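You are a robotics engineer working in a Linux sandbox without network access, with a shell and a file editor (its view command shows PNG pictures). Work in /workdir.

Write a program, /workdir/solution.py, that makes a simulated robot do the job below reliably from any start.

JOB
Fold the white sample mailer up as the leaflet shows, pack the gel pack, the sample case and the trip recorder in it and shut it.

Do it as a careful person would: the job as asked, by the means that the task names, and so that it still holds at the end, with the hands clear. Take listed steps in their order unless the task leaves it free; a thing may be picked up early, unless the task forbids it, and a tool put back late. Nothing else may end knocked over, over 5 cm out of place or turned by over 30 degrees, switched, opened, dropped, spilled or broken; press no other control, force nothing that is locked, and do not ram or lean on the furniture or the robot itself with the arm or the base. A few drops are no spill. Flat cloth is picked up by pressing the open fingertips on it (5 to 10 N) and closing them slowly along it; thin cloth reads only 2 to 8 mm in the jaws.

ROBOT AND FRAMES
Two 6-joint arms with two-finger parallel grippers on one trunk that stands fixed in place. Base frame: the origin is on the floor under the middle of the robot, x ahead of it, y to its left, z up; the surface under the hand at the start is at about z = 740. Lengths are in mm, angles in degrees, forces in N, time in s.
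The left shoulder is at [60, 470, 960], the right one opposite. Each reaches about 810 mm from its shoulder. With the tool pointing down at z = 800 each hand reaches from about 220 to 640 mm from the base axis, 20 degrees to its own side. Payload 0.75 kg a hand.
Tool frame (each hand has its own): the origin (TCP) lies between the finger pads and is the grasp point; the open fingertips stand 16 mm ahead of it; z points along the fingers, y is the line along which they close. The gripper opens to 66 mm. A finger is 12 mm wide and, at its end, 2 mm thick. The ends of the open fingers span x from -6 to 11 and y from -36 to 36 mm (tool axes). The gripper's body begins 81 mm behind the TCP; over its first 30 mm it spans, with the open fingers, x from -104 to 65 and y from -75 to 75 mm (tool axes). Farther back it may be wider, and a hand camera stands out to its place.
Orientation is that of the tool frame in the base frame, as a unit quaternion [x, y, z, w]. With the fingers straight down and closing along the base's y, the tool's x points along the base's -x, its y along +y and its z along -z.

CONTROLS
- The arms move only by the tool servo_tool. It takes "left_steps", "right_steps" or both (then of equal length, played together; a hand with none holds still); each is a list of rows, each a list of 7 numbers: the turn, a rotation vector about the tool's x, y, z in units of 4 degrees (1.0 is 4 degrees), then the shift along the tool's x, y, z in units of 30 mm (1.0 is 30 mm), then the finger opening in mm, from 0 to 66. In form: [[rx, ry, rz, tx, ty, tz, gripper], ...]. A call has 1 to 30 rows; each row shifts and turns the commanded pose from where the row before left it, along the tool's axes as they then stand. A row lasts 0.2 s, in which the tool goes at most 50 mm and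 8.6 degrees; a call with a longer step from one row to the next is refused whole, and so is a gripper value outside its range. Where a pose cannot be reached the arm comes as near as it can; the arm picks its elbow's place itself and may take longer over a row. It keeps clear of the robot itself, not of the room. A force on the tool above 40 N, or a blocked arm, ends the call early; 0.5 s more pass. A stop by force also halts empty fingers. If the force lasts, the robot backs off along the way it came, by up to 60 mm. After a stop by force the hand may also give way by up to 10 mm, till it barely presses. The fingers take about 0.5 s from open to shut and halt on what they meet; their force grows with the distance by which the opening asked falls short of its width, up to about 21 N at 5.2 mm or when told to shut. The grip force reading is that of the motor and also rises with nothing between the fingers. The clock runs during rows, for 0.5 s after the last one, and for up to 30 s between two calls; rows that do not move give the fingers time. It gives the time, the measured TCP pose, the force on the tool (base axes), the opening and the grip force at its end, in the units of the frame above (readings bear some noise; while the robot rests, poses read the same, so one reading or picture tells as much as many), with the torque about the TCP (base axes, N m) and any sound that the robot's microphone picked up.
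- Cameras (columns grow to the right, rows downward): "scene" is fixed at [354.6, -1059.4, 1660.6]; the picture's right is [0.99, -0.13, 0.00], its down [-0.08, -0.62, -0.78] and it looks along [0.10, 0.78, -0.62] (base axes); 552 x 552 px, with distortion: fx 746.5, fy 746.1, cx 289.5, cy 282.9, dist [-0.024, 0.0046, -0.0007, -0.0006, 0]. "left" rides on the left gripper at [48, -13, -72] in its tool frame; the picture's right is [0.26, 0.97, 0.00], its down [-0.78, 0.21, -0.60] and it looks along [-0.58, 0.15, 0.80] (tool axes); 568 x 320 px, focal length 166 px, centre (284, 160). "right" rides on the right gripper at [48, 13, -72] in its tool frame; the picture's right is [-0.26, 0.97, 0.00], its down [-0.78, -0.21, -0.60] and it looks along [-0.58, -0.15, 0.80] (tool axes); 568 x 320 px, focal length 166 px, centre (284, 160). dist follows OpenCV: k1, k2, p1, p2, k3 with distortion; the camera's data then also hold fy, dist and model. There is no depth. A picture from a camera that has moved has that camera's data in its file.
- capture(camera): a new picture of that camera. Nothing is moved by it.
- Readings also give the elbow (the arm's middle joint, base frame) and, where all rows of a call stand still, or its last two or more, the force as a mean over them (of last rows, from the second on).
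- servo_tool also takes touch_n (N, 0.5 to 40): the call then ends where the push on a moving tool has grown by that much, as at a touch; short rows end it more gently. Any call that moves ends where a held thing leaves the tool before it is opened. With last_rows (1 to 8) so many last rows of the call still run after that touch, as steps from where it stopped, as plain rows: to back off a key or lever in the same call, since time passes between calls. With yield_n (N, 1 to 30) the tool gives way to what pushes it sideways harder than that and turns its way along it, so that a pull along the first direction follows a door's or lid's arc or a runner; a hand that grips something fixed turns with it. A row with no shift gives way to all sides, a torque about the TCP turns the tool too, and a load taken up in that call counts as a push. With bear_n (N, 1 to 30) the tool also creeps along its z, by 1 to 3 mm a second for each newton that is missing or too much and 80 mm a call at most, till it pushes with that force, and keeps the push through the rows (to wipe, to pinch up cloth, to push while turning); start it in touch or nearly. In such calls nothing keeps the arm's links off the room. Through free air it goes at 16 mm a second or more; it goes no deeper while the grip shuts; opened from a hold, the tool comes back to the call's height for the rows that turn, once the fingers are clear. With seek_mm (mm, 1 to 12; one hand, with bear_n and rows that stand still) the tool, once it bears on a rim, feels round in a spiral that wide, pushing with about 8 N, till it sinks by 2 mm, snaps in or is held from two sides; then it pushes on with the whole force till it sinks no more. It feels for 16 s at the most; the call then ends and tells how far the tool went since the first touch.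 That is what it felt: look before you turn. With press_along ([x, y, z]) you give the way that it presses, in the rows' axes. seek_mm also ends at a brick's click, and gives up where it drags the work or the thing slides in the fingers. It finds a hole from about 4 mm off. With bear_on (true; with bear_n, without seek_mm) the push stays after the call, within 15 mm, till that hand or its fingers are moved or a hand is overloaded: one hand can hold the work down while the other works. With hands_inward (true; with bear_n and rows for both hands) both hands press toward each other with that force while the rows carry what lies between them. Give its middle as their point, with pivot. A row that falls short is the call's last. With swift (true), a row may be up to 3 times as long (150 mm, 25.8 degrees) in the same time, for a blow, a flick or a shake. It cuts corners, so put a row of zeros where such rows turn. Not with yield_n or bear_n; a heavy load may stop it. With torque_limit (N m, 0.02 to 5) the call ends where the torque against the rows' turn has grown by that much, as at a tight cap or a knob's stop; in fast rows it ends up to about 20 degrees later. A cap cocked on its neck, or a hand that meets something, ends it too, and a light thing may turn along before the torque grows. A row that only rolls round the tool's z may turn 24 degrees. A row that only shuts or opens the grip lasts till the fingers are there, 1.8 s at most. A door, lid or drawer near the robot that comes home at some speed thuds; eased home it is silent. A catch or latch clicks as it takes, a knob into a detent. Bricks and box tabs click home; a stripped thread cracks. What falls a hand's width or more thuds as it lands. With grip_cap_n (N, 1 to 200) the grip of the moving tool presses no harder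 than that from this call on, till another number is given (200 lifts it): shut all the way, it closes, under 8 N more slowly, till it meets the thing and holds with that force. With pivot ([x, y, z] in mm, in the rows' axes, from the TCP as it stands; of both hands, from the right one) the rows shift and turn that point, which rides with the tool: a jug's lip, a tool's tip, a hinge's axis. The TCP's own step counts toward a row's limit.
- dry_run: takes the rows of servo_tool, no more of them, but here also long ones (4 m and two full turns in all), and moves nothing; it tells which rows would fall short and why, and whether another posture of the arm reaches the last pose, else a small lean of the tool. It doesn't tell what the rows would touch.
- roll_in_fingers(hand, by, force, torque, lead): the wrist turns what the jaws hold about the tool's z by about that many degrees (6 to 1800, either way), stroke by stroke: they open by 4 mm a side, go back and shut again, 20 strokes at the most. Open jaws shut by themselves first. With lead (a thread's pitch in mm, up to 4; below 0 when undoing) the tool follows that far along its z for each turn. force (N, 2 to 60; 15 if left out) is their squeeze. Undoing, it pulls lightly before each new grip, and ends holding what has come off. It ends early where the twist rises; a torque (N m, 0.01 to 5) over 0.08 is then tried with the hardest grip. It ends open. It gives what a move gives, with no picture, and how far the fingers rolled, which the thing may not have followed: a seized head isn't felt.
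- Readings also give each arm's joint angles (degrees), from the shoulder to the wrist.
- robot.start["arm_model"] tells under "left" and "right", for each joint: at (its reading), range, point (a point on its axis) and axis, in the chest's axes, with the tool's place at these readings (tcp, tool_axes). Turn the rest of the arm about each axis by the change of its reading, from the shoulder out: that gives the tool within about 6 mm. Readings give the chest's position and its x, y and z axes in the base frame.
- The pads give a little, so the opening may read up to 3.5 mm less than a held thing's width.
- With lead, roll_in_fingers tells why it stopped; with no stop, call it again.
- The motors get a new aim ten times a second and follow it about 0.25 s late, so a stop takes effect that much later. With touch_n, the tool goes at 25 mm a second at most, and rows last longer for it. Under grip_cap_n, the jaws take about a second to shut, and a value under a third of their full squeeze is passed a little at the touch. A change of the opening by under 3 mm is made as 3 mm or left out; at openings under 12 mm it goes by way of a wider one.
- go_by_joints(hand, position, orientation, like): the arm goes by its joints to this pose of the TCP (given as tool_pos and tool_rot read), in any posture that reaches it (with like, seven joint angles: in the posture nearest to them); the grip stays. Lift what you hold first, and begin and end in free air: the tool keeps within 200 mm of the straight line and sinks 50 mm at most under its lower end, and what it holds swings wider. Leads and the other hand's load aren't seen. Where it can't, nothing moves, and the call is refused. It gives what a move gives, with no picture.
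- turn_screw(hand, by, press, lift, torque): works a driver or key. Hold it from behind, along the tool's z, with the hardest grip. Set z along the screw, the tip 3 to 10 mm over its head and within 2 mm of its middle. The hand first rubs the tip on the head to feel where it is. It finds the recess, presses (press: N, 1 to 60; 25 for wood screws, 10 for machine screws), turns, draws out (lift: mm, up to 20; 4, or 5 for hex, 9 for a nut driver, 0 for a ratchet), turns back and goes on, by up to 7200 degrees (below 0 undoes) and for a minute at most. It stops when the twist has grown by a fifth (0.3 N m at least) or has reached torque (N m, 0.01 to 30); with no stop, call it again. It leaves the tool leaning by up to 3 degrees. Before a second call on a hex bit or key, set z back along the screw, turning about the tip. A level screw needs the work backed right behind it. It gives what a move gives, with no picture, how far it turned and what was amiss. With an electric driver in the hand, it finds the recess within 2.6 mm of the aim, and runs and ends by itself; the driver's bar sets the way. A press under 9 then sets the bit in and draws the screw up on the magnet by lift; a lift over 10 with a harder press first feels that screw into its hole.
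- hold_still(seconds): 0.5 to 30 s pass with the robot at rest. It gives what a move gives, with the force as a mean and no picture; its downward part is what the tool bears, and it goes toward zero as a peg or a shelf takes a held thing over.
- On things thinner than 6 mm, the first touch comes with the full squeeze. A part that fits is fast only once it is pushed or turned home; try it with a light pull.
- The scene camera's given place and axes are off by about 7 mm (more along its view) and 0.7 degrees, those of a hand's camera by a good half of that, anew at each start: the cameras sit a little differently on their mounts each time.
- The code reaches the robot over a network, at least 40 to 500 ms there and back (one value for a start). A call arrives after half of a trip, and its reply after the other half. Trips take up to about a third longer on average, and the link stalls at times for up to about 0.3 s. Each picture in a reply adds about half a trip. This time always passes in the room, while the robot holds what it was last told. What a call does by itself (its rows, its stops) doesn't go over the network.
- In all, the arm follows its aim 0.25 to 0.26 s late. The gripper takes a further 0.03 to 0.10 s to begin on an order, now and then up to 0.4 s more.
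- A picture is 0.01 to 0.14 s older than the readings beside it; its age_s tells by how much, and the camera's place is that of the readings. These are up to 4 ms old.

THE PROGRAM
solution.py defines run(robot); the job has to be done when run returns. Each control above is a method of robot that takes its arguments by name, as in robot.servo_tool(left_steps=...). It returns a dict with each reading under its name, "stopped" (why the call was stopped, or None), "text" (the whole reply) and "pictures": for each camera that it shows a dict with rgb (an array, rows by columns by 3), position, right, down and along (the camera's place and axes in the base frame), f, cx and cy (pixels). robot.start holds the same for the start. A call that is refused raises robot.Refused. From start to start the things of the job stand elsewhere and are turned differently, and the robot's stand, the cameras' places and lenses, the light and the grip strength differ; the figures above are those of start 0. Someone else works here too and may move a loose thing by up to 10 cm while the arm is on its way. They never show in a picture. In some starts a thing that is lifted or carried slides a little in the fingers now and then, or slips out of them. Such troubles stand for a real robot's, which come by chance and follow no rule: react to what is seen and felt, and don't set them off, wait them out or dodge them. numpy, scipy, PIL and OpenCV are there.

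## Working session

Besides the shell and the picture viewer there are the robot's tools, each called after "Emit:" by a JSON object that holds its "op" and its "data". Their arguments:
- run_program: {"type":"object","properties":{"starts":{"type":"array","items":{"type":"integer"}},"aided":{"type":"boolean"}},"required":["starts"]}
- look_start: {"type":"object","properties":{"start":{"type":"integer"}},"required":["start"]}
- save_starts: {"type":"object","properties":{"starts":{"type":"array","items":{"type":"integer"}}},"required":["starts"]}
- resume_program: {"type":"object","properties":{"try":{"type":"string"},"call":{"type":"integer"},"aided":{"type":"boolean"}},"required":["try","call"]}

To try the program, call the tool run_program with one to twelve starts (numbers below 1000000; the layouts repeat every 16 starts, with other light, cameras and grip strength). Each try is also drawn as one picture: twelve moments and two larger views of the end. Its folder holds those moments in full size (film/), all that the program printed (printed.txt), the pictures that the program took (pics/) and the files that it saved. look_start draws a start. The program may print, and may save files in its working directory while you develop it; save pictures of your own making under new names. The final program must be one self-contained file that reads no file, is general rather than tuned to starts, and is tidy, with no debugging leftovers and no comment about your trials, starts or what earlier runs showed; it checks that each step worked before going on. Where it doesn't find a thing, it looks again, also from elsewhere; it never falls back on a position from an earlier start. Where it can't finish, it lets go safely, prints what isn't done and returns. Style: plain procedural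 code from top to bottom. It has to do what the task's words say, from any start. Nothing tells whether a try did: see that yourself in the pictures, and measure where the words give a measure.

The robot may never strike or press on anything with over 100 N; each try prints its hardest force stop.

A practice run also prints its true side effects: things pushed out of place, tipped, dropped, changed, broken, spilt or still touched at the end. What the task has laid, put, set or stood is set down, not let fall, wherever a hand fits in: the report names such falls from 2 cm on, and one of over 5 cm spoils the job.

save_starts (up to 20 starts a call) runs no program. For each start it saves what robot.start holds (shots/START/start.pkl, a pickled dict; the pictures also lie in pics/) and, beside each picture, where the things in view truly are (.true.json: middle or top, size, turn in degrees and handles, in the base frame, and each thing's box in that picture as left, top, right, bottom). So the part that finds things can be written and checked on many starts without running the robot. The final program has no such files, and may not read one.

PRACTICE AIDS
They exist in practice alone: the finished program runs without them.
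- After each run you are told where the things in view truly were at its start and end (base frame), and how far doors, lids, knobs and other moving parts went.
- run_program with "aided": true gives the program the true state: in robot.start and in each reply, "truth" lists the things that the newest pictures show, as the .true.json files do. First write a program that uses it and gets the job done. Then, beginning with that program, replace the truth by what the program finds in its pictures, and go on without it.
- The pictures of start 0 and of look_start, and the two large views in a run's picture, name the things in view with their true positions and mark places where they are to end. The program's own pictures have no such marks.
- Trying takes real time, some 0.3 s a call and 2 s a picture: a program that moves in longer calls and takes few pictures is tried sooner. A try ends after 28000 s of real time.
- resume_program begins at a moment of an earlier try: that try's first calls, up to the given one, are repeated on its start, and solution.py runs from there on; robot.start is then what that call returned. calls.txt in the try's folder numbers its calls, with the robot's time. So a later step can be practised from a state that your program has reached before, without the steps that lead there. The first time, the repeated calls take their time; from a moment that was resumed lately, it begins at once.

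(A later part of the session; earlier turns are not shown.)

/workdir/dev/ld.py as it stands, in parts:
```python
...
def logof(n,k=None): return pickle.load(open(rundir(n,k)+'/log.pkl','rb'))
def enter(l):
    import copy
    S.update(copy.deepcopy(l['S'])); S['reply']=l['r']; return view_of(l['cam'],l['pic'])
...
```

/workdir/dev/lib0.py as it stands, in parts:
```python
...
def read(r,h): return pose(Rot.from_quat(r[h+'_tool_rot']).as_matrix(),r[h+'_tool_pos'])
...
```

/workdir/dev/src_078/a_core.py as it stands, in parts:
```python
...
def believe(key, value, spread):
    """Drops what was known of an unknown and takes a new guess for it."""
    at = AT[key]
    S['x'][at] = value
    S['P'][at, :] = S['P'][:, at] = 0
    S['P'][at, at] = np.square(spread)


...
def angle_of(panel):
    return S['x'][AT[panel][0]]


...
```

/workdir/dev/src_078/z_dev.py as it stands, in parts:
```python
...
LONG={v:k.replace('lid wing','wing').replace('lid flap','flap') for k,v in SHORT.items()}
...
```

```bash
cd /workdir; for s in 143 139 132 130; do echo == $s; grep -n -A22 'MARK front' runs/078_start$s/dbg.txt | cut -c1-200 | tail -17; done
```

```text
== 143
165-319 curl r w -1.1 -48.6 56.0 | at -1.1 -48.6 56.0 | F 3 1 1 g0.0 | 427 5 -1 t0 feL=89.8 sL=89.7 top=109.5 inner=4.2 front=47.5 feR=90.4 sR=89.5
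166-320 STOP stopped in row 3 (right hand): the force on the tool passed its limit at 41 N (the reading curl_front<roll_front<attempt
167-320 curl r w 2.5 -47.7 54.7 | at 2.5 -47.7 54.7 | F 2 1 2 g0.0 | 429 7 0 t0 front=48.7
168-323 hold l w 1.1 118.6 3.8 | at -0.7 119.6 2.4 | F -5 4 18 g20.5 | 430 26 0 t0 feL=86.6 sL=87.4 top=63.8 front=34.6 feR=86.6 sR=87.0
169-324 tuck 42.0 r w -0.0 -43.8 44.6 | at -2.0 -44.4 42.3 | F -10 -15 1 g0.1 | 432 27 1 t0 front=36.3
170-325 tuck 29.1 r w -0.0 -45.8 26.6 | at -0.6 -53.3 20.0 | F -8 -13 3 g3.2 | 432 27 1 t0 top=108.4 front=15.2
171-MARK down 325 t=887
172-326 press 26.2 r w -0.0 -46.0 19.4 | at -0.2 -56.1 8.6 | F -3 -6 3 g2.9 | 432 27 1 t0 top=124.4 inner=5.8 front=-0.0
173-328 pinch 4.5 r w -0.0 -52.5 13.5 | at 10.2 -65.5 15.2 | F -3 -10 5 g9.6 | 438 31 2 t0 top=108.2 inner=-1.0
174-329 rock94 4.3 r w -0.0 -53.6 14.9 | at 10.3 -66.9 15.9 | F -5 -10 5 g8.6 | 438 31 2 t0 top=103.0
175-330 rock90 4.3 r w -0.0 -53.6 14.5 | at 10.3 -68.2 15.9 | F 0 -7 6 g9.3 | 438 31 2 t0 top=99.0
176-331 rock95 3.9 r w -0.0 -53.6 15.0 | at 10.7 -67.7 14.6 | F -9 -18 10 g7.4 | 438 31 2 t0 top=102.0 inner=0.1
177-332 rock100 3.9 r w -0.0 -53.5 15.5 | at 10.9 -66.7 14.1 | F 1 -3 9 g7.4 | 438 31 2 t0 top=105.5 inner=1.4
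178-338 off r w -0.0 -53.5 85.5 | at -1.7 -55.7 77.7 | F 12 16 -1 g0.1 | 438 31 2 t0 top=71.2 inner=4.2 front=18.9
179-340 locate right None False [(0.26, 214)] err -16.0 -27.3 -3.9 top 88/71 inner 88/4 front 88/18
180-340 locate right (110, 32) True [(0.59, 205), (0.91, 204), (0.91, 204), (0.88, 205), (0.27, 185)] err 0.9 0.3 -0.1 top 87/71 inner 88/4 front 92/18
181-340 survey r front wall err 0.9 0.3 -0.1 top 87/71 inner 88/4 front 92/18
== 139
120-242 curl r w -0.0 -40.7 29.9 | at -3.1 -43.4 24.5 | F -11 -8 9 g1.7 | 428 -43 0 t0 sL=89.9 feL=89.5 front=84.8 top=94.4 inner=13.9 sR=89.9 feR=89.5
121-245 hold l w 1.0 118.5 3.9 | at -0.9 118.9 2.5 | F -2 2 17 g23.7 | 429 -43 0 t0 front=85.8 inner=13.0
122-246 tuck 40.9 r w -0.0 -43.8 44.6 | at -0.9 -44.2 43.8 | F 1 1 2 g0.0 | 429 -43 0 t0 top=92.5 inner=7.0
123-247 tuck 29.5 r w -0.0 -45.8 26.6 | at -0.7 -42.1 39.8 | F -9 -7 17 g5.0 | 429 -43 0 t0 front=90.6 top=95.7 feR=90.4
124-MARK down 247 t=684
125-248 press 27.1 r w -0.0 -46.0 19.4 | at 0.1 -42.8 39.3 | F -12 -12 29 g7.8 | 429 -43 0 t0 feL=90.4
126-250 pinch 12.8 r w -0.0 -52.5 13.5 | at 6.3 -47.3 40.8 | F -11 -12 25 g33.0 | 434 -40 1 t0 top=98.9 inner=12.2
127-252 press 25.1 r w -0.0 -46.0 19.4 | at -0.6 -44.3 16.0 | F 0 0 2 g1.0 | 434 -40 1 t0 inner=55.3
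128-254 pinch 9.2 r w -0.0 -52.5 13.5 | at 0.5 -50.6 17.9 | F -1 -2 3 g33.3 | 435 -40 1 t0 top=69.7 inner=110.4
129-255 rock94 8.5 r w -0.0 -53.6 14.9 | at 0.4 -50.7 17.4 | F 0 0 1 g31.9 | 435 -40 1 t0 top=68.1 inner=111.9
130-256 rock90 8.1 r w -0.0 -53.6 14.5 | at 0.5 -50.3 17.3 | F 9 9 4 g30.9 | 435 -40 1 t0 back=-1.0 top=66.1 inner=113.7
131-257 rock95 8.7 r w -0.0 -53.6 15.0 | at 0.2 -50.9 16.8 | F -7 -8 6 g32.3 | 435 -40 1 t0 top=72.4 inner=107.9
132-258 HEARD 'click, click' squeeze_inner_wall<roll_front<attempt
133-258 rock100 10.0 r w -0.0 -53.5 15.5 | at 0.6 -50.8 16.1 | F 7 9 8 g33.1 | 435 -40 1 t0 back=0.0 top=79.5 inner=101.0
134-264 off r w -0.0 -53.5 85.5 | at -1.3 -55.7 80.7 | F 0 0 -2 g0.2 | 435 -40 1 t0 feL=89.5 front=89.4 inner=99.0 feR=89.5
135-266 locate right None False [(0.58, 228)] err -11.3 -4.2 -1.7 top 88/79 inner 88/99
136-266 locate right (110, 32) True [(0.56, 228), (0.92, 229), (0.52, 228), (0.26, 223), (0.23, 215)] err -3.7 -2.6 -0.1 top 87/79 inner 88/99
== 132
126-257 curl r w -0.0 -40.7 29.9 | at -2.0 -42.1 23.8 | F -6 -4 7 g0.9 | 427 -50 0 t0 feR=93.2 front=89.7 top=94.7 inner=11.7 sR=89.9 feL=93.3 sL=89.9
127-260 hold l w 1.0 118.5 3.9 | at -0.8 121.0 1.3 | F -5 7 21 g21.2 | 427 -50 0 t0 feR=91.2 top=96.8 inner=10.1 feL=91.1
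128-261 tuck 41.3 r w -0.0 -43.8 44.6 | at 1.0 -44.0 43.5 | F 0 0 3 g0.1 | 427 -50 0 t0 feR=89.4 front=87.9 top=92.9 inner=6.7 feL=89.4
129-262 tuck 29.4 r w -0.0 -45.8 26.6 | at 1.6 -45.5 30.5 | F 0 0 7 g3.1 | 427 -50 0 t0 front=88.9 top=98.0 inner=31.4
130-MARK down 262 t=722
131-263 press 24.1 r w -0.0 -46.0 19.4 | at -0.7 -48.3 15.1 | F -9 -12 3 g3.2 | 427 -50 0 t0 inner=58.7
132-265 pinch 9.4 r w -0.0 -52.5 13.5 | at 3.7 -53.5 16.9 | F -8 -10 4 g30.4 | 431 -49 1 t0 front=90.6 top=69.7 inner=110.3
133-266 rock94 8.4 r w -0.0 -53.6 14.9 | at 3.7 -53.1 16.3 | F 1 1 0 g29.0 | 431 -49 1 t0 
134-267 rock90 8.4 r w -0.0 -53.6 14.5 | at 3.8 -52.9 16.1 | F 0 1 1 g27.7 | 431 -49 1 t0 
135-268 rock95 8.8 r w -0.0 -53.6 15.0 | at 3.7 -53.1 15.7 | F 2 2 7 g29.5 | 431 -49 1 t0 top=75.5 inner=104.8
136-269 HEARD 'click, click' squeeze_inner_wall<roll_front<attempt
137-269 rock100 10.1 r w -0.0 -53.5 15.5 | at 3.6 -53.6 15.5 | F 0 0 8 g30.2 | 431 -49 1 t0 top=79.7 inner=100.8
138-275 off r w -0.0 -53.5 85.5 | at -0.6 -54.7 82.6 | F -5 -7 -2 g0.1 | 431 -49 1 t0 front=89.4 inner=99.2
139-277 survey r front wall err -2.8 2.8 -0.2 top 87/79 inner 88/99 sL 85/90
140-280 tabs r w -0.0 -50.6 46.5 | at -1.6 -50.2 45.0 | F -7 -8 24 g23.0 | 431 -49 1 t0 front=90.6 top=93.7 inner=85.3
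141-MARK rolled 282 t=761
142-285 survey r err -2.2 2.6 -0.1 top 89/93 inner 89/85 feL 86/89 sL 85/90
== 130
125-258 curl r w -0.0 -40.7 29.9 | at -1.8 -44.2 24.6 | F -8 -6 10 g1.5 | 428 -40 0 t0 sL=90.1 sR=90.1 feR=90.3 front=85.3 inner=16.7 top=93.9 feL=90.4
126-261 hold l w 1.0 118.5 3.9 | at -1.5 117.8 1.5 | F -1 2 14 g25.5 | 428 -40 0 t0 front=86.7 inner=14.9 top=96.7 feL=89.4
127-262 tuck 40.6 r w -0.0 -43.8 44.6 | at -0.6 -44.7 43.5 | F 0 0 2 g0.1 | 428 -40 0 t0 feR=89.2 front=85.6 inner=10.8 top=91.9
128-263 tuck 30.7 r w -0.0 -45.8 26.6 | at -0.3 -44.4 33.3 | F -1 1 12 g6.6 | 428 -40 0 t0 feR=90.4 front=88.6 inner=23.9 top=98.1 feL=90.5
129-MARK down 263 t=811
130-264 press 25.1 r w -0.0 -46.0 19.4 | at -1.5 -47.2 13.8 | F 0 3 2 g1.4 | 428 -40 0 t0 front=89.8 inner=57.5
131-266 pinch 9.3 r w -0.0 -52.5 13.5 | at 0.7 -53.1 15.3 | F -6 -7 3 g33.5 | 430 -40 0 t0 inner=110.8 top=69.2
132-267 rock94 8.4 r w -0.0 -53.6 14.9 | at 0.5 -52.4 15.1 | F 5 7 0 g32.3 | 430 -40 0 t0 inner=111.9 top=68.1
133-268 rock90 8.1 r w -0.0 -53.6 14.5 | at 0.5 -52.3 15.1 | F 0 0 0 g31.4 | 430 -40 0 t0 inner=112.9 top=67.1
134-269 rock95 8.7 r w -0.0 -53.6 15.0 | at 0.8 -52.6 14.4 | F 6 7 10 g32.7 | 430 -40 0 t0 inner=107.1 top=73.1
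135-270 HEARD 'click, click' squeeze_inner_wall<roll_front<attempt
136-270 rock100 10.2 r w -0.0 -53.5 15.5 | at 0.7 -53.2 14.9 | F 0 0 6 g33.3 | 430 -40 0 t0 inner=100.9 top=79.6
137-276 off r w -0.0 -53.5 85.5 | at -1.0 -54.9 78.3 | F 0 0 -4 g0.0 | 430 -40 0 t0 inner=99.1 feL=89.6
138-278 survey r front wall err -6.1 -4.1 -0.2 inner 88/99 top 87/79
139-281 tabs r w -0.0 -50.6 46.5 | at -0.5 -51.7 45.5 | F -2 -1 24 g25.4 | 430 -40 0 t0 inner=91.5 top=87.5
140-MARK rolled 283 t=855
141-286 survey r err -5.8 -4.1 -0.3 
```

```bash
cd /workdir; for s in 130 138 112; do echo == $s; grep -A45 'MARK trip' runs/078_start$s/dbg.txt | cut -c1-200 ; done
```

```text
== 130
MARK trip 415 t=1222
417 survey r err -7.2 -4.0 -0.5 lid 3/0 flap 49/54 wL 99/85 wR 82/87 beR 82/86
419 claw r w -0.0 -56.3 40.3 | at -1.3 -55.3 38.1 | F -1 1 16 g8.0 | 434 -41 1 t0 sR=89.0
421 behind l w -0.0 158.4 30.2 | at 1.4 157.6 28.7 | F 6 -1 -2 g0.1 | 433 -42 1 t0 back=45.9
422 lid 88 10 l w 0.0 74.6 73.5 | at -2.9 73.5 70.5 | F -6 8 3 g0.1 | 433 -42 1 t1 lid=5.5 back=90.6 beL=90.0 beR=90.0
423 lid 90 30 l w -0.0 53.7 67.9 | at 1.6 56.2 64.5 | F -6 10 5 g0.1 | 433 -42 1 t3 lid=24.4
424 lid 90 52 l w -0.0 39.0 56.5 | at 1.6 42.0 52.4 | F -6 9 6 g0.0 | 433 -43 1 t3 lid=51.4
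425 STOP stopped in row 5 (right hand): the held thing left the tool; the commanded pose is now the lower_lid<shut<attempt
426 alone l w -0.0 39.0 56.5 | at 0.7 43.8 47.2 | F 4 -2 -1 g1.0 | 432 -49 0 t0 lid=49.7
427 ready r w -0.0 -94.0 46.3 | at -0.2 -93.9 43.6 | F 5 3 -2 g0.1 | 433 -53 0 t0 lid=59.0 wL=86.8
428 horn 13.3 r w -0.0 -76.0 46.2 | at -0.4 -78.6 43.9 | F -8 -8 3 g0.1 | 433 -53 0 t0 flap=59.4
429 horn 15.2 r w -0.0 -68.0 47.2 | at 2.4 -73.5 43.8 | F -4 -7 2 g0.0 | 435 -54 0 t0 lid=55.2 flap=73.7
430 horn 15.2 r w -0.0 -61.0 47.3 | at 3.0 -68.1 43.3 | F -8 -11 0 g0.1 | 435 -55 0 t0 lid=52.7 flap=85.3
431 horn 13.0 r w -0.0 -52.0 45.8 | at 7.9 -61.7 42.9 | F -3 -15 4 g1.4 | 439 -53 1 t0 lid=51.8 flap=90.6 beL=93.3 beR=93.2 feL=90.9
432 horn 13.9 r w -0.0 -50.0 38.3 | at 6.0 -58.5 33.2 | F -3 -12 6 g32.2 | 438 -50 1 t0 lid=55.6 flap=96.3 top=90.1 feL=89.6
433 press l w -0.0 38.9 44.8 | at 5.6 40.5 47.6 | F 4 -2 14 g2.2 | 438 -50 1 t0 lid=57.5 flap=95.2 beL=89.5 beR=89.5 inner=88.4
434 press7 l w -0.0 36.5 37.8 | at 5.9 37.8 44.5 | F -5 9 16 g1.0 | 438 -50 1 t0 lid=61.6 flap=101.1
434 press r w -0.0 -50.0 38.3 | at 5.6 -59.9 33.0 | F 1 -1 1 g31.5 | 438 -50 1 t0 
435 press10 l w -0.0 36.5 37.8 | at 5.6 38.0 42.9 | F -2 6 17 g1.5 | 438 -50 0 t0 lid=64.6 back=89.5
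435 press r w -0.0 -50.0 38.3 | at 5.6 -59.9 33.1 | F 1 -2 2 g30.8 | 438 -50 0 t0 
436 press13 l w -0.0 36.5 37.8 | at 5.1 40.2 35.8 | F 3 0 16 g1.6 | 438 -50 1 t0 lid=78.6 flap=99.1 back=85.3
436 press r w -0.0 -50.0 38.3 | at 5.6 -59.9 33.1 | F 1 -1 0 g31.2 | 438 -50 1 t0 
437 press17 l w -0.0 36.5 37.8 | at 5.0 40.4 35.6 | F -1 2 20 g1.8 | 438 -50 1 t0 
437 press r w -0.0 -50.0 38.3 | at 5.6 -59.8 33.1 | F 1 -1 1 g30.5 | 438 -50 1 t0 
438 press21 l w -0.0 36.5 37.8 | at 1.5 43.3 25.9 | F -1 1 17 g1.2 | 436 -49 1 t0 lid=92.0 back=86.7
438 press r w -0.0 -50.0 38.3 | at 4.5 -58.3 33.1 | F 1 0 0 g30.3 | 436 -49 1 t0 
439 captured l w -0.0 36.5 37.8 | at -4.3 39.1 27.0 | F 0 -1 4 g0.8 | 431 -96 2 t8 lid=89.9 flap=92.4
440 shut l w -0.0 31.3 30.1 | at -2.2 38.5 16.1 | F 1 -1 0 g0.1 | 433 -93 1 t0 lid=85.6 flap=91.1
448 locate right None False [(0.3, 313)] err -6.9 47.5 0.5 lid 94/85 flap 84/91 wL 99/87 wR 82/87 beL 83/89 beR 82/89
448 locate right (110, 32) False [(0.3, 313), (0.39, 317), (0.47, 290), (0.33, 284), (0.29, 339)] err -6.9 47.5 0.5 lid 94/85 flap 84/91 wL 99/87 wR 82/87 beL 83/89 beR 82/89
448 locate right (180, 180) True [(0.3, 313), (0.54, 342), (0.43, 359), (0.31, 382), (0.39, 375)] err -2.8 3.9 179.8 lid 96/85 flap 84/91 wL 99/87 back 90/86 wR 82/87 beL 83/89 beR 82/89 feR 86/89
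448 survey r err -2.8 3.9 179.8 lid 96/85 flap 84/91 wL 99/87 back 90/86 wR 82/87 beL 83/89 beR 82/89 feR 86/89
450 home r w -1.0 -27.5 87.9 | at -3.2 -26.0 86.9 | F 0 0 0 g25.5 | 434 -93 0 t0 
451 home r w -1.0 -27.5 67.9 | at -3.9 -27.4 68.4 | F 1 2 -1 g25.6 | 434 -93 0 t0 
452 home r w -1.0 -27.5 60.9 | at 1.0 -23.1 51.0 | F 3 3 -1 g25.7 | 434 -93 0 t0 
453 home r w -1.0 -27.5 54.9 | at 0.3 -22.8 45.3 | F 1 1 3 g25.2 | 434 -93 0 t0 lid=94.3 flap=85.2
454 home r w -1.0 -27.5 48.9 | at -0.6 -24.2 43.7 | F 3 4 10 g25.3 | 434 -92 1 t0 lid=96.4 flap=82.9 sR=89.9
455 home r w -1.0 -27.5 43.9 | at -1.4 -26.1 43.8 | F 0 0 12 g25.7 | 435 -90 1 t0 
461 survey r err -6.1 5.5 179.1 wL 99/87 wR 81/87 beL 83/89 beR 82/89
MARK shut 462 t=1340
== 138
MARK trip 444 t=1261
446 survey r err -0.9 -1.8 0.0 beR 80/86 wR 83/87
448 claw r w -0.0 -56.3 40.3 | at -2.1 -56.9 37.0 | F -1 0 18 g7.7 | 423 -45 1 t0 
450 behind l w -0.0 160.7 26.4 | at -0.3 161.2 24.8 | F -3 2 0 g0.1 | 423 -45 1 t0 back=42.5
451 lid 88 10 l w 0.0 74.6 73.5 | at -3.6 72.9 71.7 | F -8 8 3 g0.1 | 423 -45 1 t0 beL=90.0 back=90.6 beR=90.0 lid=8.0
452 lid 90 30 l w -0.0 53.7 67.9 | at 2.0 56.1 63.8 | F -8 11 4 g0.1 | 423 -45 1 t0 feR=91.0 front=90.6 lid=28.5
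453 lid 90 52 l w -0.0 39.0 56.5 | at 2.1 42.0 51.9 | F -6 9 6 g0.6 | 423 -45 1 t0 lid=52.3
454 alone l w -0.0 39.0 56.5 | at 1.3 43.2 49.4 | F 0 0 2 g0.2 | 423 -45 1 t0 feR=89.5 front=89.3 lid=54.2
455 ready r w -0.0 -94.0 46.3 | at -1.1 -93.7 44.6 | F 3 1 -1 g0.0 | 423 -45 1 t0 lid=71.5
456 horn 15.0 r w -0.0 -76.0 46.2 | at -2.1 -75.8 44.6 | F -7 -5 3 g0.1 | 423 -45 1 t0 flap=57.2
457 horn 14.2 r w -0.0 -68.0 47.2 | at -0.9 -72.0 45.0 | F -9 -9 1 g0.0 | 424 -46 1 t0 flap=67.4 lid=69.4
458 horn 14.0 r w -0.0 -61.0 47.3 | at -0.0 -66.4 44.0 | F -7 -10 1 g0.1 | 425 -47 1 t0 flap=81.0 lid=67.5
459 horn 15.5 r w -0.0 -52.0 45.8 | at -0.7 -55.2 44.4 | F -11 -17 4 g0.0 | 425 -51 0 t0 front=90.6 wL=86.7 flap=107.6 lid=63.8
460 horn 14.2 r w -0.0 -50.0 38.3 | at -5.3 -49.1 31.5 | F -11 -13 7 g21.2 | 420 -44 1 t0 front=89.3 flap=105.9 lid=70.3
461 press l w -0.0 38.9 44.8 | at -3.0 37.8 40.6 | F 1 -2 10 g0.1 | 420 -44 0 t0 back=85.4 flap=99.8 lid=78.4
462 press7 l w -0.0 36.5 37.8 | at -1.8 35.8 34.1 | F -6 5 9 g0.2 | 422 -45 0 t0 lid=85.0
462 press r w -0.0 -50.0 38.3 | at -4.0 -50.6 31.5 | F 5 4 0 g20.5 | 422 -45 0 t0 
463 press10 l w -0.0 36.5 37.8 | at -2.3 36.1 32.4 | F 3 -5 9 g0.2 | 422 -45 0 t0 lid=86.8
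463 press r w -0.0 -50.0 38.3 | at -4.1 -50.4 31.6 | F 5 4 -1 g21.5 | 422 -45 0 t0 
464 captured l w -0.0 36.5 37.8 | at -1.0 38.9 30.6 | F 0 -1 3 g0.1 | 420 -92 0 t9 flap=93.8
465 shut l w -0.0 31.3 30.1 | at 4.1 35.7 30.3 | F -5 7 11 g0.8 | 425 -98 0 t11 flap=92.7
473 locate right None False [(0.39, 339)] err 1.1 31.3 -0.1 beL 83/89 beR 80/89 flap 84/91 lid 94/85 wR 83/87
473 locate right (110, 32) False [(0.39, 333), (0.43, 342), (0.42, 338), (0.39, 331), (0.39, 362)] err 1.1 31.3 -0.1 beL 83/89 beR 80/89 flap 84/91 lid 94/85 wR 83/87
473 locate right (180, 180) True [(0.39, 333), (0.59, 349), (0.39, 315), (0.63, 323), (0.43, 342)] err 3.0 -4.8 -172.2 beL 83/89 beR 80/89 flap 84/91 lid 93/85 wR 83/87
473 survey r err 3.0 -4.8 -172.2 beL 83/89 beR 80/89 flap 84/91 lid 93/85 wR 83/87
475 home r w -1.1 -27.4 87.9 | at -0.6 -24.9 86.7 | F 3 3 -2 g16.4 | 422 -78 1 t0 flap=91.3 lid=85.3
476 home r w -1.1 -27.4 67.9 | at -0.9 -27.3 67.5 | F 2 1 0 g16.3 | 422 -78 1 t0 
477 home r w -1.1 -27.4 60.9 | at 3.6 -24.4 51.6 | F 2 1 0 g16.2 | 422 -78 1 t0 
478 home r w -1.1 -27.4 54.9 | at 3.1 -23.5 44.5 | F 4 3 4 g16.7 | 422 -78 1 t0 back=87.2 flap=86.0 lid=93.5
479 home r w -1.1 -27.4 48.9 | at 2.9 -24.0 42.1 | F 4 5 7 g15.7 | 422 -78 1 t0 flap=82.9 lid=96.4
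480 home r w -1.1 -27.4 43.9 | at 1.6 -25.1 41.9 | F 3 3 11 g17.0 | 423 -76 1 t0 
486 survey r err 0.8 -4.7 -176.0 beL 83/89 beR 80/89 wR 83/87
MARK shut 487 t=1371
== 112
MARK trip 402 t=1028
404 survey r err -4.1 0.2 0.7 feR 87/89 beR 82/85
406 claw r w -0.0 -56.3 40.3 | at -2.0 -57.0 37.0 | F -4 0 17 g7.2 | 426 -46 0 t0 
408 STOP stopped in row 7 (left hand): the force on the tool passed its limit at 40 N (the readings get_behind_lid<lower_lid<shut
408 behind l w 7.8 200.9 24.3 | at 7.8 200.9 24.3 | F 4 -2 -2 g0.1 | 426 -46 0 t0 
409 lid 88 10 l w 0.0 74.6 73.5 | at -2.2 77.5 72.6 | F -6 7 3 g0.0 | 426 -46 0 t0 beL=89.4 lid=4.0 back=88.7 beR=89.4
410 lid 90 30 l w -0.0 53.7 67.9 | at 1.5 60.0 63.8 | F -6 9 5 g0.1 | 426 -47 0 t1 front=90.4 lid=20.7 back=90.6
411 lid 90 52 l w -0.0 39.0 56.5 | at 2.7 45.4 53.7 | F -5 8 5 g0.6 | 426 -47 0 t0 lid=45.5
412 alone l w -0.0 39.0 56.5 | at 2.0 48.8 48.3 | F -2 4 2 g0.9 | 426 -47 0 t0 front=89.3 lid=49.0
413 ready r w -0.0 -94.0 46.3 | at -2.2 -96.2 42.8 | F -3 -1 -2 g0.1 | 426 -49 0 t0 lid=63.1
414 horn 15.1 r w -0.0 -76.0 46.2 | at -2.2 -75.7 44.6 | F -8 -7 3 g0.1 | 427 -51 0 t0 lid=60.9
415 horn 14.3 r w -0.0 -68.0 47.2 | at -0.8 -72.5 43.3 | F -9 -11 0 g0.0 | 427 -52 0 t0 flap=63.8 lid=59.2
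416 horn 14.3 r w -0.0 -61.0 47.3 | at 0.7 -66.9 42.7 | F -9 -13 1 g0.0 | 428 -53 0 t0 flap=76.4 lid=56.4
417 horn 15.1 r w -0.0 -52.0 45.8 | at 2.8 -58.6 42.9 | F -13 -20 6 g0.0 | 430 -55 0 t0 front=90.6 beL=90.5 flap=95.3 lid=52.3 beR=90.4
418 horn 15.1 r w -0.0 -50.0 38.3 | at 0.3 -55.2 31.4 | F -10 -15 4 g0.2 | 428 -51 0 t0 top=90.7 inner=88.4 flap=100.2 lid=57.7
419 press l w -0.0 38.9 44.8 | at 4.1 45.9 43.6 | F 3 -1 12 g0.7 | 428 -52 0 t0 front=89.3 beL=89.3 flap=96.2 lid=64.8 back=86.6 beR=89.3
420 press7 l w -0.0 36.5 37.8 | at 5.3 41.8 43.0 | F -7 11 17 g0.3 | 428 -52 0 t0 flap=102.5 lid=62.1 back=90.6
420 press r w -0.0 -50.0 38.3 | at 0.5 -57.0 31.0 | F -1 -1 -1 g0.2 | 428 -52 0 t0 
421 press10 l w -0.0 36.5 37.8 | at 5.2 44.2 37.6 | F 2 -2 16 g0.3 | 428 -52 0 t0 flap=98.9 lid=76.1 back=84.7
421 press r w -0.0 -50.0 38.3 | at 0.7 -57.1 31.0 | F 0 0 0 g0.3 | 428 -52 0 t0 
422 press13 l w -0.0 36.5 37.8 | at 4.5 44.1 37.1 | F -4 4 17 g0.4 | 428 -52 0 t0 lid=77.0
422 press r w -0.0 -50.0 38.3 | at 0.6 -56.9 31.0 | F 0 0 0 g0.1 | 428 -52 0 t0 
423 press17 l w -0.0 36.5 37.8 | at 4.1 44.4 35.3 | F 1 0 20 g0.5 | 428 -52 0 t0 flap=100.0 lid=78.8
423 press r w -0.0 -50.0 38.3 | at 0.4 -56.8 31.1 | F 1 0 0 g0.2 | 428 -52 0 t0 
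424 press21 l w -0.0 36.5 37.8 | at 4.0 44.5 35.0 | F -1 0 23 g0.6 | 428 -52 0 t0 
424 press r w -0.0 -50.0 38.3 | at 0.3 -56.7 31.1 | F 0 0 0 g0.2 | 428 -52 0 t0 
425 captured l w -0.0 36.5 37.8 | at 0.6 44.1 31.1 | F 1 -1 9 g0.3 | 425 -55 -1 t0 flap=51.0 lid=84.6 back=86.1
426 shut l w -0.0 31.3 30.1 | at 4.0 36.3 31.7 | F -1 1 10 g1.9 | 429 -60 -1 t0 flap=35.1 back=90.6
434 locate right None False [(0.52, 376)] err -9.4 27.8 3.1 flap 55/46 lid 41/49 beR 82/86
434 locate right (110, 32) True [(0.41, 370), (0.84, 362), (0.73, 347), (0.35, 412), (0.4, 377)] err -3.9 0.0 0.3 flap 53/46 lid 45/49 feR 86/89 beR 82/86
434 survey r err -3.9 0.0 0.3 flap 53/46 lid 45/49 feR 86/89 beR 82/86
436 survey r err -4.1 -0.0 0.3 flap 53/46 lid 45/49 feR 86/89 beR 82/86
438 survey r err -4.5 0.1 0.2 flap 53/46 lid 46/49 feR 86/89 beR 82/86
441 pinch 8.4 r w 35.0 -53.1 25.5 | at 36.5 -51.5 26.3 | F 7 6 0 g32.7 | 430 -73 -2 t0 inner=90.4 beL=86.4 flap=46.3 lid=48.8 back=50.9 beR=86.3
446 survey r err -4.3 0.3 0.6 flap 53/46 back 53/50 feR 86/89 beR 82/86
448 claw r w -0.0 -56.3 40.3 | at -1.9 -57.1 37.1 | F -1 0 18 g7.5 | 425 -46 0 t0 top=89.8 inner=89.3
450 behind l w -0.0 107.5 63.5 | at -0.6 109.5 60.3 | F -2 1 0 g0.2 | 425 -46 0 t0 
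451 lid 88 46 l w 0.0 44.4 60.4 | at -2.8 45.0 54.5 | F -7 8 4 g0.0 | 425 -46 0 t0 beL=88.7 lid=61.2 back=79.0 beR=88.7
452 lid 90 46 l w -0.0 41.5 59.2 | at -2.8 42.8 53.5 | F -5 7 5 g0.2 | 425 -46 0 t0 lid=62.7
453 lid 90 52 l w -0.0 39.0 56.5 | at -3.3 38.2 50.0 | F -6 7 5 g0.4 | 425 -46 0 t0 front=90.6 lid=66.3 back=82.5
454 alone l w -0.0 39.0 56.5 | at -3.1 42.2 45.6 | F 0 0 0 g0.1 | 425 -46 0 t0 front=89.3 lid=68.5
455 ready r w -0.0 -94.0 46.3 | at -1.6 -94.8 43.4 | F -4 -1 -1 g0.0 | 425 -46 0 t0 lid=79.8 back=86.5
456 horn 14.9 r w -0.0 -76.0 46.2 | at -0.7 -76.9 43.5 | F -10 -7 2 g0.0 | 425 -46 0 t0 flap=52.5 lid=76.9 back=87.5
457 horn 14.3 r w -0.0 -68.0 47.2 | at 0.6 -73.8 43.8 | F -9 -10 0 g0.1 | 426 -47 0 t0 flap=59.9 lid=75.7
458 horn 14.3 r w -0.0 -61.0 47.3 | at 0.9 -66.1 42.7 | F -7 -10 0 g0.0 | 426 -47 0 t0 flap=78.7 lid=71.2 back=88.4
459 horn 15.1 r w -0.0 -52.0 45.8 | at -1.3 -52.8 43.4 | F -10 -15 1 g0.1 | 425 -48 -1 t0 front=90.6 beL=90.3 flap=107.6 lid=65.5 back=90.6 beR=90.3
```

```bash
cd /workdir; sed -n '108,166p' runs/078_start143/dbg.txt | cut -c1-190
```

```text
230 hold l w 0.8 28.5 4.0 | at 1.3 29.3 2.5 | F -3 4 20 g22.2 | 419 -42 -1 t0 
232 survey r err 0.6 -1.7 0.1 
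235 push r w 88.6 0.1 -1.5 | at 88.6 -1.1 -2.1 | F 6 1 0 g3.1 | 419 -42 -1 t0 
236 lift r w 70.6 0.1 50.5 | at 64.9 -0.9 50.5 | F 4 0 -6 g2.0 | 419 -42 -1 t0 top=28.1 inner=14.2 front=18.3
239 survey r front wall err 0.2 -1.6 -0.1 top 0/9 front 5/2
242 push r w 86.7 1.1 -1.5 | at 75.1 -4.9 -0.3 | F 0 3 -2 g0.0 | 419 -42 -1 t0 top=10.0 inner=0.5 front=4.6
243 arc41 r w 61.7 -0.0 51.6 | at 59.4 -1.4 50.7 | F 0 4 -9 g1.4 | 419 -42 -1 t0 top=18.7 inner=5.6 front=30.7
244 arc86 r w 7.1 -0.0 80.1 | at 6.8 -0.8 80.5 | F 6 -7 3 g0.5 | 419 -42 -1 t0 feL=86.7 sL=83.3 front=74.0 feR=86.8 sR=83.6
245 held r w 7.1 -0.0 80.1 | at 6.0 0.6 80.7 | F 5 -4 3 g0.8 | 419 -42 -1 t0 
246 off r w 4.0 -151.4 90.4 | at 3.6 -150.2 89.9 | F 3 1 -3 g0.0 | 419 -42 -1 t0 top=11.1 inner=1.4 front=41.2
248 survey r front wall err 0.2 -0.2 -0.1 feL 81/86 sL 86/83 top 0/11 front 44/41 feR 81/86 sR 87/83
MARK front 248 t=715
252 curl r w -0.0 -113.1 54.8 | at 0.1 -112.0 53.3 | F 0 0 -7 g22.7 | 419 -42 -1 t0 front=44.4
253 curl r w -0.0 -93.9 66.0 | at -0.3 -90.6 67.3 | F -8 -5 2 g0.1 | 419 -42 -1 t0 top=13.6 inner=2.4 front=68.8
254 curl r w -0.0 -74.7 61.4 | at -3.7 -67.9 62.8 | F -5 -7 3 g0.1 | 419 -42 -1 t0 feL=91.2 top=16.5 inner=4.2 front=90.7 feR=91.1
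255 curl r w -0.0 -59.2 54.9 | at -3.4 -53.9 55.2 | F -4 -6 7 g0.4 | 419 -42 -1 t0 feL=95.6 top=32.5 inner=12.0 feR=95.9
256 curl r w -0.0 -48.9 42.3 | at -3.3 -44.1 41.0 | F -4 -4 8 g2.0 | 419 -42 -1 t0 feL=97.3 top=58.5 feR=97.3
257 curl r w -0.0 -40.7 29.9 | at -3.1 -42.3 24.9 | F -7 -6 10 g1.5 | 419 -42 -1 t0 feL=89.6 sL=89.9 top=94.2 inner=14.1 front=84.6 feR=89.6 sR=89.9
260 hold l w 1.0 118.5 3.9 | at 0.8 119.4 2.4 | F 0 3 17 g23.0 | 420 -42 -1 t0 front=85.7
261 tuck 40.8 r w -0.0 -43.8 44.6 | at -0.5 -42.8 44.0 | F -7 -8 2 g0.1 | 420 -42 -1 t0 top=92.0 inner=9.5 front=84.6
262 tuck 31.0 r w -0.0 -45.8 26.6 | at -0.4 -40.7 40.9 | F -2 0 19 g6.8 | 420 -42 -1 t0 top=93.5 front=90.6
MARK down 262 t=744
263 STOP stopped in row 5 (right hand): the force on the tool passed its limit at 42 N (the reading squeeze_inner_wall<roll_front<attempt
263 press 26.8 r w 0.9 -42.2 41.3 | at 0.9 -42.2 41.3 | F 2 3 4 g4.9 | 421 -42 0 t0 
265 pinch 10.4 r w -0.0 -52.5 13.5 | at 7.2 -44.0 42.7 | F -8 -8 23 g28.3 | 426 -36 1 t0 top=97.0 inner=12.2
266 rock94 8.5 r w -0.0 -53.6 14.9 | at 7.2 -45.1 43.2 | F -1 0 25 g29.7 | 426 -36 1 t0 inner=8.1
267 rock90 0.0 r w -0.0 -53.6 14.5 | at 9.0 -44.8 45.0 | F -5 -6 26 g20.7 | 427 -34 1 t0 top=88.5 inner=4.0
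268 STOP stopped in row 4 (right hand): the force on the tool passed its limit at 40 N (the reading squeeze_inner_wall<roll_front<attempt
268 rock95 0.0 r w 9.8 -43.4 46.1 | at 9.8 -43.4 46.1 | F 7 8 4 g0.1 | 428 -30 1 t0 top=81.2 front=86.1
269 rock100 0.0 r w -0.0 -53.5 15.5 | at 10.1 -44.4 44.6 | F -8 -11 29 g0.1 | 428 -30 1 t0 top=97.4 inner=2.7 front=84.2
275 off r w -0.0 -53.5 85.5 | at -1.1 -55.6 82.1 | F -4 -2 -1 g0.1 | 425 -5 -2 t0 feL=86.6 top=57.5 front=52.1 feR=86.7
277 locate right None False [(0.3, 209)] err -2.5 -40.9 1.4 top 88/57 inner 88/4 front 88/52
277 locate right (110, 32) True [(0.33, 205), (0.76, 190), (0.75, 190), (0.56, 187), (0.29, 187)] err 0.4 2.4 -0.0 top 87/57 inner 87/4 front 62/52
277 survey r front wall err 0.4 2.4 -0.0 top 87/57 inner 87/4 front 62/52
TROUBLE the front wall does not stay rolled
284 hold l w 0.9 28.5 3.9 | at 1.5 30.8 2.4 | F -6 6 22 g22.8 | 422 0 -2 t0 sL=87.3 inner=4.2 sR=86.9
286 survey r front wall err 1.8 0.8 0.2 top 87/57 inner 87/4 front 44/51
MARK front 286 t=796
290 curl r w -0.0 -113.1 54.8 | at -1.2 -112.8 53.0 | F 0 0 -7 g22.1 | 422 0 -2 t0 
291 curl r w -0.0 -93.9 66.0 | at -4.8 -90.2 66.8 | F -5 -5 2 g0.1 | 422 0 -2 t0 
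292 curl r w -0.0 -74.7 61.4 | at -10.3 -66.0 61.1 | F -6 -6 2 g0.0 | 422 -1 -2 t0 
293 curl r w -0.0 -59.2 54.9 | at -5.7 -51.9 58.5 | F -7 -9 14 g0.2 | 422 -1 -2 t0 top=99.7 front=57.8
294 curl r w -0.0 -48.9 42.3 | at -0.0 -43.2 60.5 | F -14 -17 31 g0.0 | 422 -1 -2 t0 feL=101.1 sL=89.2 top=103.0 inner=0.3 front=69.8 feR=102.2 sR=89.0
TROUBLE the front wall does not curl over
301 hold l w 0.9 28.5 3.9 | at -0.0 29.3 2.6 | F -4 4 19 g20.9 | 422 2 -2 t0 feL=86.6 sL=87.4 top=60.6 inner=2.5 front=52.1 feR=86.6 sR=87.0
303 survey r front wall err 1.1 0.4 0.1 top 87/60 inner 87/2 front 22/52
306 arc41 r w 61.7 -0.0 51.6 | at 57.1 -1.3 51.8 | F 0 0 -6 g0.0 | 422 2 -2 t0 
307 arc86 r w 7.1 -0.0 80.1 | at 3.7 -2.7 80.1 | F 6 -7 2 g0.1 | 422 2 -2 t0 
308 held r w 7.1 -0.0 80.1 | at 3.1 -2.4 80.1 | F 3 -5 2 g0.0 | 422 2 -2 t0 
309 off r w 4.0 -151.4 90.4 | at 4.1 -150.9 87.8 | F 2 1 -2 g0.0 | 422 2 -2 t0 top=48.0 front=25.7
311 survey r front wall err 0.6 0.4 -0.1 top 87/48 inner 87/1 front 95/25
MARK front 311 t=858
315 curl r w -0.0 -113.1 54.8 | at -1.0 -112.0 53.7 | F 0 0 -6 g22.7 | 423 2 -2 t0 
316 curl r w -0.0 -93.9 66.0 | at -1.9 -89.4 68.1 | F -7 -5 1 g0.1 | 423 2 -2 t0 top=59.7 front=36.9
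317 curl r w -0.0 -74.7 61.4 | at -5.8 -66.2 62.4 | F -6 -7 3 g0.1 | 423 2 -2 t0 top=61.6 front=40.0
318 curl r w -0.0 -59.2 54.9 | at -6.4 -52.8 55.7 | F -8 -11 10 g0.1 | 423 2 -2 t0 top=105.2 inner=5.3 front=46.3
319 STOP stopped in row 4 (right hand): the force on the tool passed its limit at 40 N (the reading curl_front<roll_front<attempt
319 curl r w -1.1 -48.6 56.0 | at -1.1 -48.6 56.0 | F 3 1 1 g0.0 | 427 5 -1 t0 feL=89.8 sL=89.7 top=109.5 inner=4.2 front=47.5 feR=90.4 sR=89.5
320 STOP stopped in row 3 (right hand): the force on the tool passed its limit at 41 N (the reading curl_front<roll_front<attempt
```

```bash
cd /workdir; cat dev/sub.py; cat dev/t49.py; cat dev/ld.py; cat mk.sh final.sh
```

```text
def sub(path, pairs):
    path=path if '/' in path else '/workdir/src/'+path
    s=open(path).read()
    for a,b in pairs:
        assert s.count(a)==1,(s.count(a),a)
        s=s.replace(a,b)
    open(path,'w').write(s)
exec(open('/workdir/dev/ld.py').read())
import sys
L=logof(int(sys.argv[1]),int(sys.argv[2])); ims=[]
for l in L:
    if l['n'] in map(int,sys.argv[3:]):
        v=enter(l)
        ok=_locate(v,None,(),0.3)
        for k in ('back','lid','wL','wR','flap'): believe(LONG[k],l['angles'][k],2)
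        _locate(v,None,(),0.3)
        ims.append(label(overlay(v,1.5),'%d %s'%(l['n'],v['res'])))
        for k in ('wL','wR','flap'):
            a=measure_angle(v,S['x'],LONG[k],()); aa,s=v['scan'][LONG[k]]
            print(l['n'],l['cam'],k,'true',l['angles'][k],'read',a,' '.join('%d:%.1f'%z for z in zip(aa[::3],np.convolve(s,[.25,.5,.25],'same')[::3])))
grid(ims,2)
for f in ('a_core','b_vision','c_steps','z_dev'): exec(compile(open(f'/workdir/src/{f}.py').read(),f,'exec'))
def fresh(k):
    class R: start=pickle.load(open(f'/workdir/shots/{k%16}/start.pkl','rb'))
    begin(R); return R.start
def rundir(n,k=None): return sorted(glob.glob('/workdir/runs/%03d_start%s'%(n,'*' if k is None else k)))[0]
def logof(n,k=None): return pickle.load(open(rundir(n,k)+'/log.pkl','rb'))
def enter(l):
    import copy
    S.update(copy.deepcopy(l['S'])); S['reply']=l['r']; return view_of(l['cam'],l['pic'])
def grid(ims,cols,name='/workdir/v/a.png'):
    ims=list(ims)
    while len(ims)%cols: ims.append(ims[0]*0)
    cv2.imwrite(name,np.vstack([np.hstack(ims[i:i+cols]) for i in range(0,len(ims),cols)]))
def bright(v,sc=1):
    im=(255*(v['rgb'][:,:,::-1]/255.)**0.8).astype(np.uint8)
    return cv2.resize(im,None,fx=sc,fy=sc,interpolation=cv2.INTER_CUBIC)
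def overlay(v,sc=1,x=None,crop=None):
    x=S['x'] if x is None else x; im=bright(v,sc)
    mis,_=match_edges(v,x,2,~family([])); shown,good,px=v['dbg']; r=np.full(len(px),9.); 
    if good.any(): r[good]=abs(mis(x))
    for u,s,e in zip(px,shown,r):
        if s: cv2.circle(im,tuple(int(a) for a in ((u+.5)*sc-.5)*4),int(2+1*sc),(0,200,0) if e<.8 else (0,0,255),-1,cv2.LINE_AA,2)
    return im
def label(im,t): cv2.putText(im,t,(4,14),0,.45,(0,255,255),1,cv2.LINE_AA); return im
#!/bin/bash
cd /workdir; cat src/a_core.py src/b_vision.py src/c_steps.py src/z_dev.py src/e.py > solution.py; python3 -c "compile(open('solution.py').read(),'s','exec')"
#!/bin/bash
# builds the clean program from src (drops the dev-only lines)
cd /workdir; cat src/a_core.py src/b_vision.py src/c_steps.py | grep -v '#D$' > solution.py
python3 -c "compile(open('solution.py').read(),'s','exec')" && ! grep -nE 'dbg|\bsh\(|mark\(|TRUE|truth' solution.py
```

```bash
cd /workdir; cat > dev/t50.py <<'EOF'
exec(open('/workdir/dev/ld.py').read())
import sys
from multiprocessing import Pool
def one(k):
    out=[]
    L=logof(78,k); prev=None
    for l in L:
        if 'look_at_lid' not in l['tag'] or len(l.get('panels',()))<2: continue
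        p=l['panels'][1]; sk={v:k for k,v in LONG.items()}[p]; res=[]
        for variant in (0,1):
            v=enter(l)
            if variant: believe('back wall',angle_of('back wall'),6)
            b0=angle_of('back wall')
            ok=_locate(v,None,(p,) if variant else l['panels'],0.6)
            res.append('%s back %d %s %d (%s)'%(ok,angle_of('back wall'),sk,angle_of(p),v['res'][0][0]))
        out.append('%d %d true back %d (prior %d) %s %d | %s'%(k,l['n'],l['angles']['back'],b0,sk,l['angles'][sk],' | '.join(res)))
    return out
ks=[int(d.split('start')[1]) for d in glob.glob('/workdir/runs/078_start*') if os.path.isdir(d)]
with Pool(6) as P:
    for o in P.map(one,ks): print('\n'.join(o))
EOF
nproc; time python3 dev/t50.py
```

```text
2
142 324 true back 39 (prior 43) wL 86 | True back 40 wL 89 (0.87) | True back 40 wL 89 (0.88)
142 338 true back 41 (prior 41) wR 86 | True back 42 wR 87 (0.86) | True back 42 wR 87 (0.89)
142 352 true back 36 (prior 41) flap 52 | True back 37 flap 74 (0.75) | True back 39 flap 56 (0.76)
132 316 true back 45 (prior 45) wL 85 | True back 43 wL 86 (0.88) | True back 44 wL 86 (0.86)
132 330 true back 43 (prior 43) wR 87 | True back 42 wR 76 (0.88) | True back 42 wR 81 (0.89)
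132 344 true back 41 (prior 39) wR 87 | True back 40 wR 75 (0.89) | True back 40 wR 75 (0.88)
132 358 true back 40 (prior 38) wR 87 | True back 39 wR 77 (0.9) | True back 39 wR 75 (0.91)
132 380 true back 38 (prior 35) wR 87 | True back 37 wR 77 (0.89) | True back 37 wR 77 (0.88)
132 394 true back 37 (prior 35) wR 87 | True back 37 wR 75 (0.88) | True back 37 wR 77 (0.89)
132 408 true back 37 (prior 35) wR 87 | True back 36 wR 79 (0.89) | True back 36 wR 77 (0.86)
132 422 true back 35 (prior 37) flap 53 | True back 32 flap 64 (0.87) | True back 34 flap 55 (0.79)
137 321 true back 44 (prior 45) wL 85 | True back 42 wL 86 (0.91) | True back 43 wL 86 (0.87)
137 335 true back 42 (prior 42) wR 87 | True back 41 wR 87 (0.86) | True back 42 wR 75 (0.87)
137 349 true back 39 (prior 42) flap 53 | True back 37 flap 55 (0.84) | True back 38 flap 55 (0.78)
129 339 true back 43 (prior 44) wL 85 | True back 42 wL 84 (0.91) | True back 42 wL 83 (0.91)
129 353 true back 40 (prior 42) wR 87 | True back 39 wR 87 (0.89) | True back 39 wR 80 (0.89)
129 367 true back 38 (prior 39) flap 53 | True back 35 flap 70 (0.86) | True back 37 flap 55 (0.81)
141 314 true back 44 (prior 45) wL 85 | True back 42 wL 88 (0.93) | True back 42 wL 85 (0.92)
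141 328 true back 44 (prior 42) wR 87 | True back 41 wR 82 (0.91) | True back 42 wR 80 (0.91)
141 342 true back 39 (prior 41) flap 53 | True back 37 flap 56 (0.85) | True back 37 flap 57 (0.79)
112 308 true back 42 (prior 43) wL 86 | True back 41 wL 85 (0.89) | True back 41 wL 85 (0.91)
112 322 true back 40 (prior 41) wR 87 | True back 39 wR 87 (0.9) | True back 39 wR 88 (0.92)
112 336 true back 37 (prior 39) flap 53 | True back 35 flap 56 (0.84) | True back 36 flap 55 (0.8)
138 335 true back 42 (prior 44) wL 85 | True back 41 wL 90 (0.85) | True back 41 wL 88 (0.8)
138 349 true back 43 (prior 42) wR 87 | True back 42 wR 75 (0.86) | True back 42 wR 81 (0.85)
138 363 true back 41 (prior 40) wR 87 | True back 40 wR 82 (0.88) | True back 40 wR 80 (0.86)
138 377 true back 37 (prior 40) flap 53 | True back 37 flap 55 (0.79) | True back 37 flap 55 (0.76)
130 317 true back 45 (prior 45) wL 85 | True back 43 wL 99 (0.92) | True back 42 wL 86 (0.85)
130 331 true back 45 (prior 43) wR 87 | True back 43 wR 80 (0.93) | True back 43 wR 78 (0.85)
130 345 true back 41 (prior 44) flap 54 | False back 92 flap 53 (0.89) | True back 42 flap 36 (0.79)
130 347 true back 41 (prior 90) flap 54 | True back 40 flap 46 (0.95) | False back 90 flap 53 (0.74)
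135 343 true back 42 (prior 44) wL 86 | True back 40 wL 85 (0.84) | True back 41 wL 85 (0.87)
135 357 true back 40 (prior 41) wR 87 | True back 39 wR 88 (0.85) | True back 39 wR 90 (0.87)
135 371 true back 37 (prior 39) flap 54 | True back 35 flap 56 (0.84) | True back 35 flap 56 (0.8)
134 302 true back 42 (prior 44) wL 86 | True back 42 wL 89 (0.87) | True back 41 wL 86 (0.86)
134 316 true back 42 (prior 41) wR 87 | True back 41 wR 75 (0.9) | True back 41 wR 75 (0.89)
134 330 true back 40 (prior 40) wR 87 | True back 40 wR 75 (0.88) | True back 40 wR 75 (0.88)
134 344 true back 39 (prior 39) wR 87 | True back 38 wR 77 (0.93) | True back 39 wR 77 (0.91)
134 366 true back 39 (prior 37) wR 87 | True back 38 wR 81 (0.91) | True back 38 wR 79 (0.91)
134 380 true back 35 (prior 38) flap 53 | True back 33 flap 66 (0.9) | True back 34 flap 55 (0.84)
139 305 true back 44 (prior 45) wL 85 | True back 43 wL 89 (0.89) | True back 43 wL 89 (0.9)
139 319 true back 43 (prior 43) wR 87 | True back 42 wR 83 (0.89) | True back 42 wR 81 (0.9)
139 333 true back 39 (prior 42) flap 54 | True back 38 flap 56 (0.87) | True back 39 flap 49 (0.84)

real	0m44.414s
user	1m23.242s
sys	0m1.223s
```

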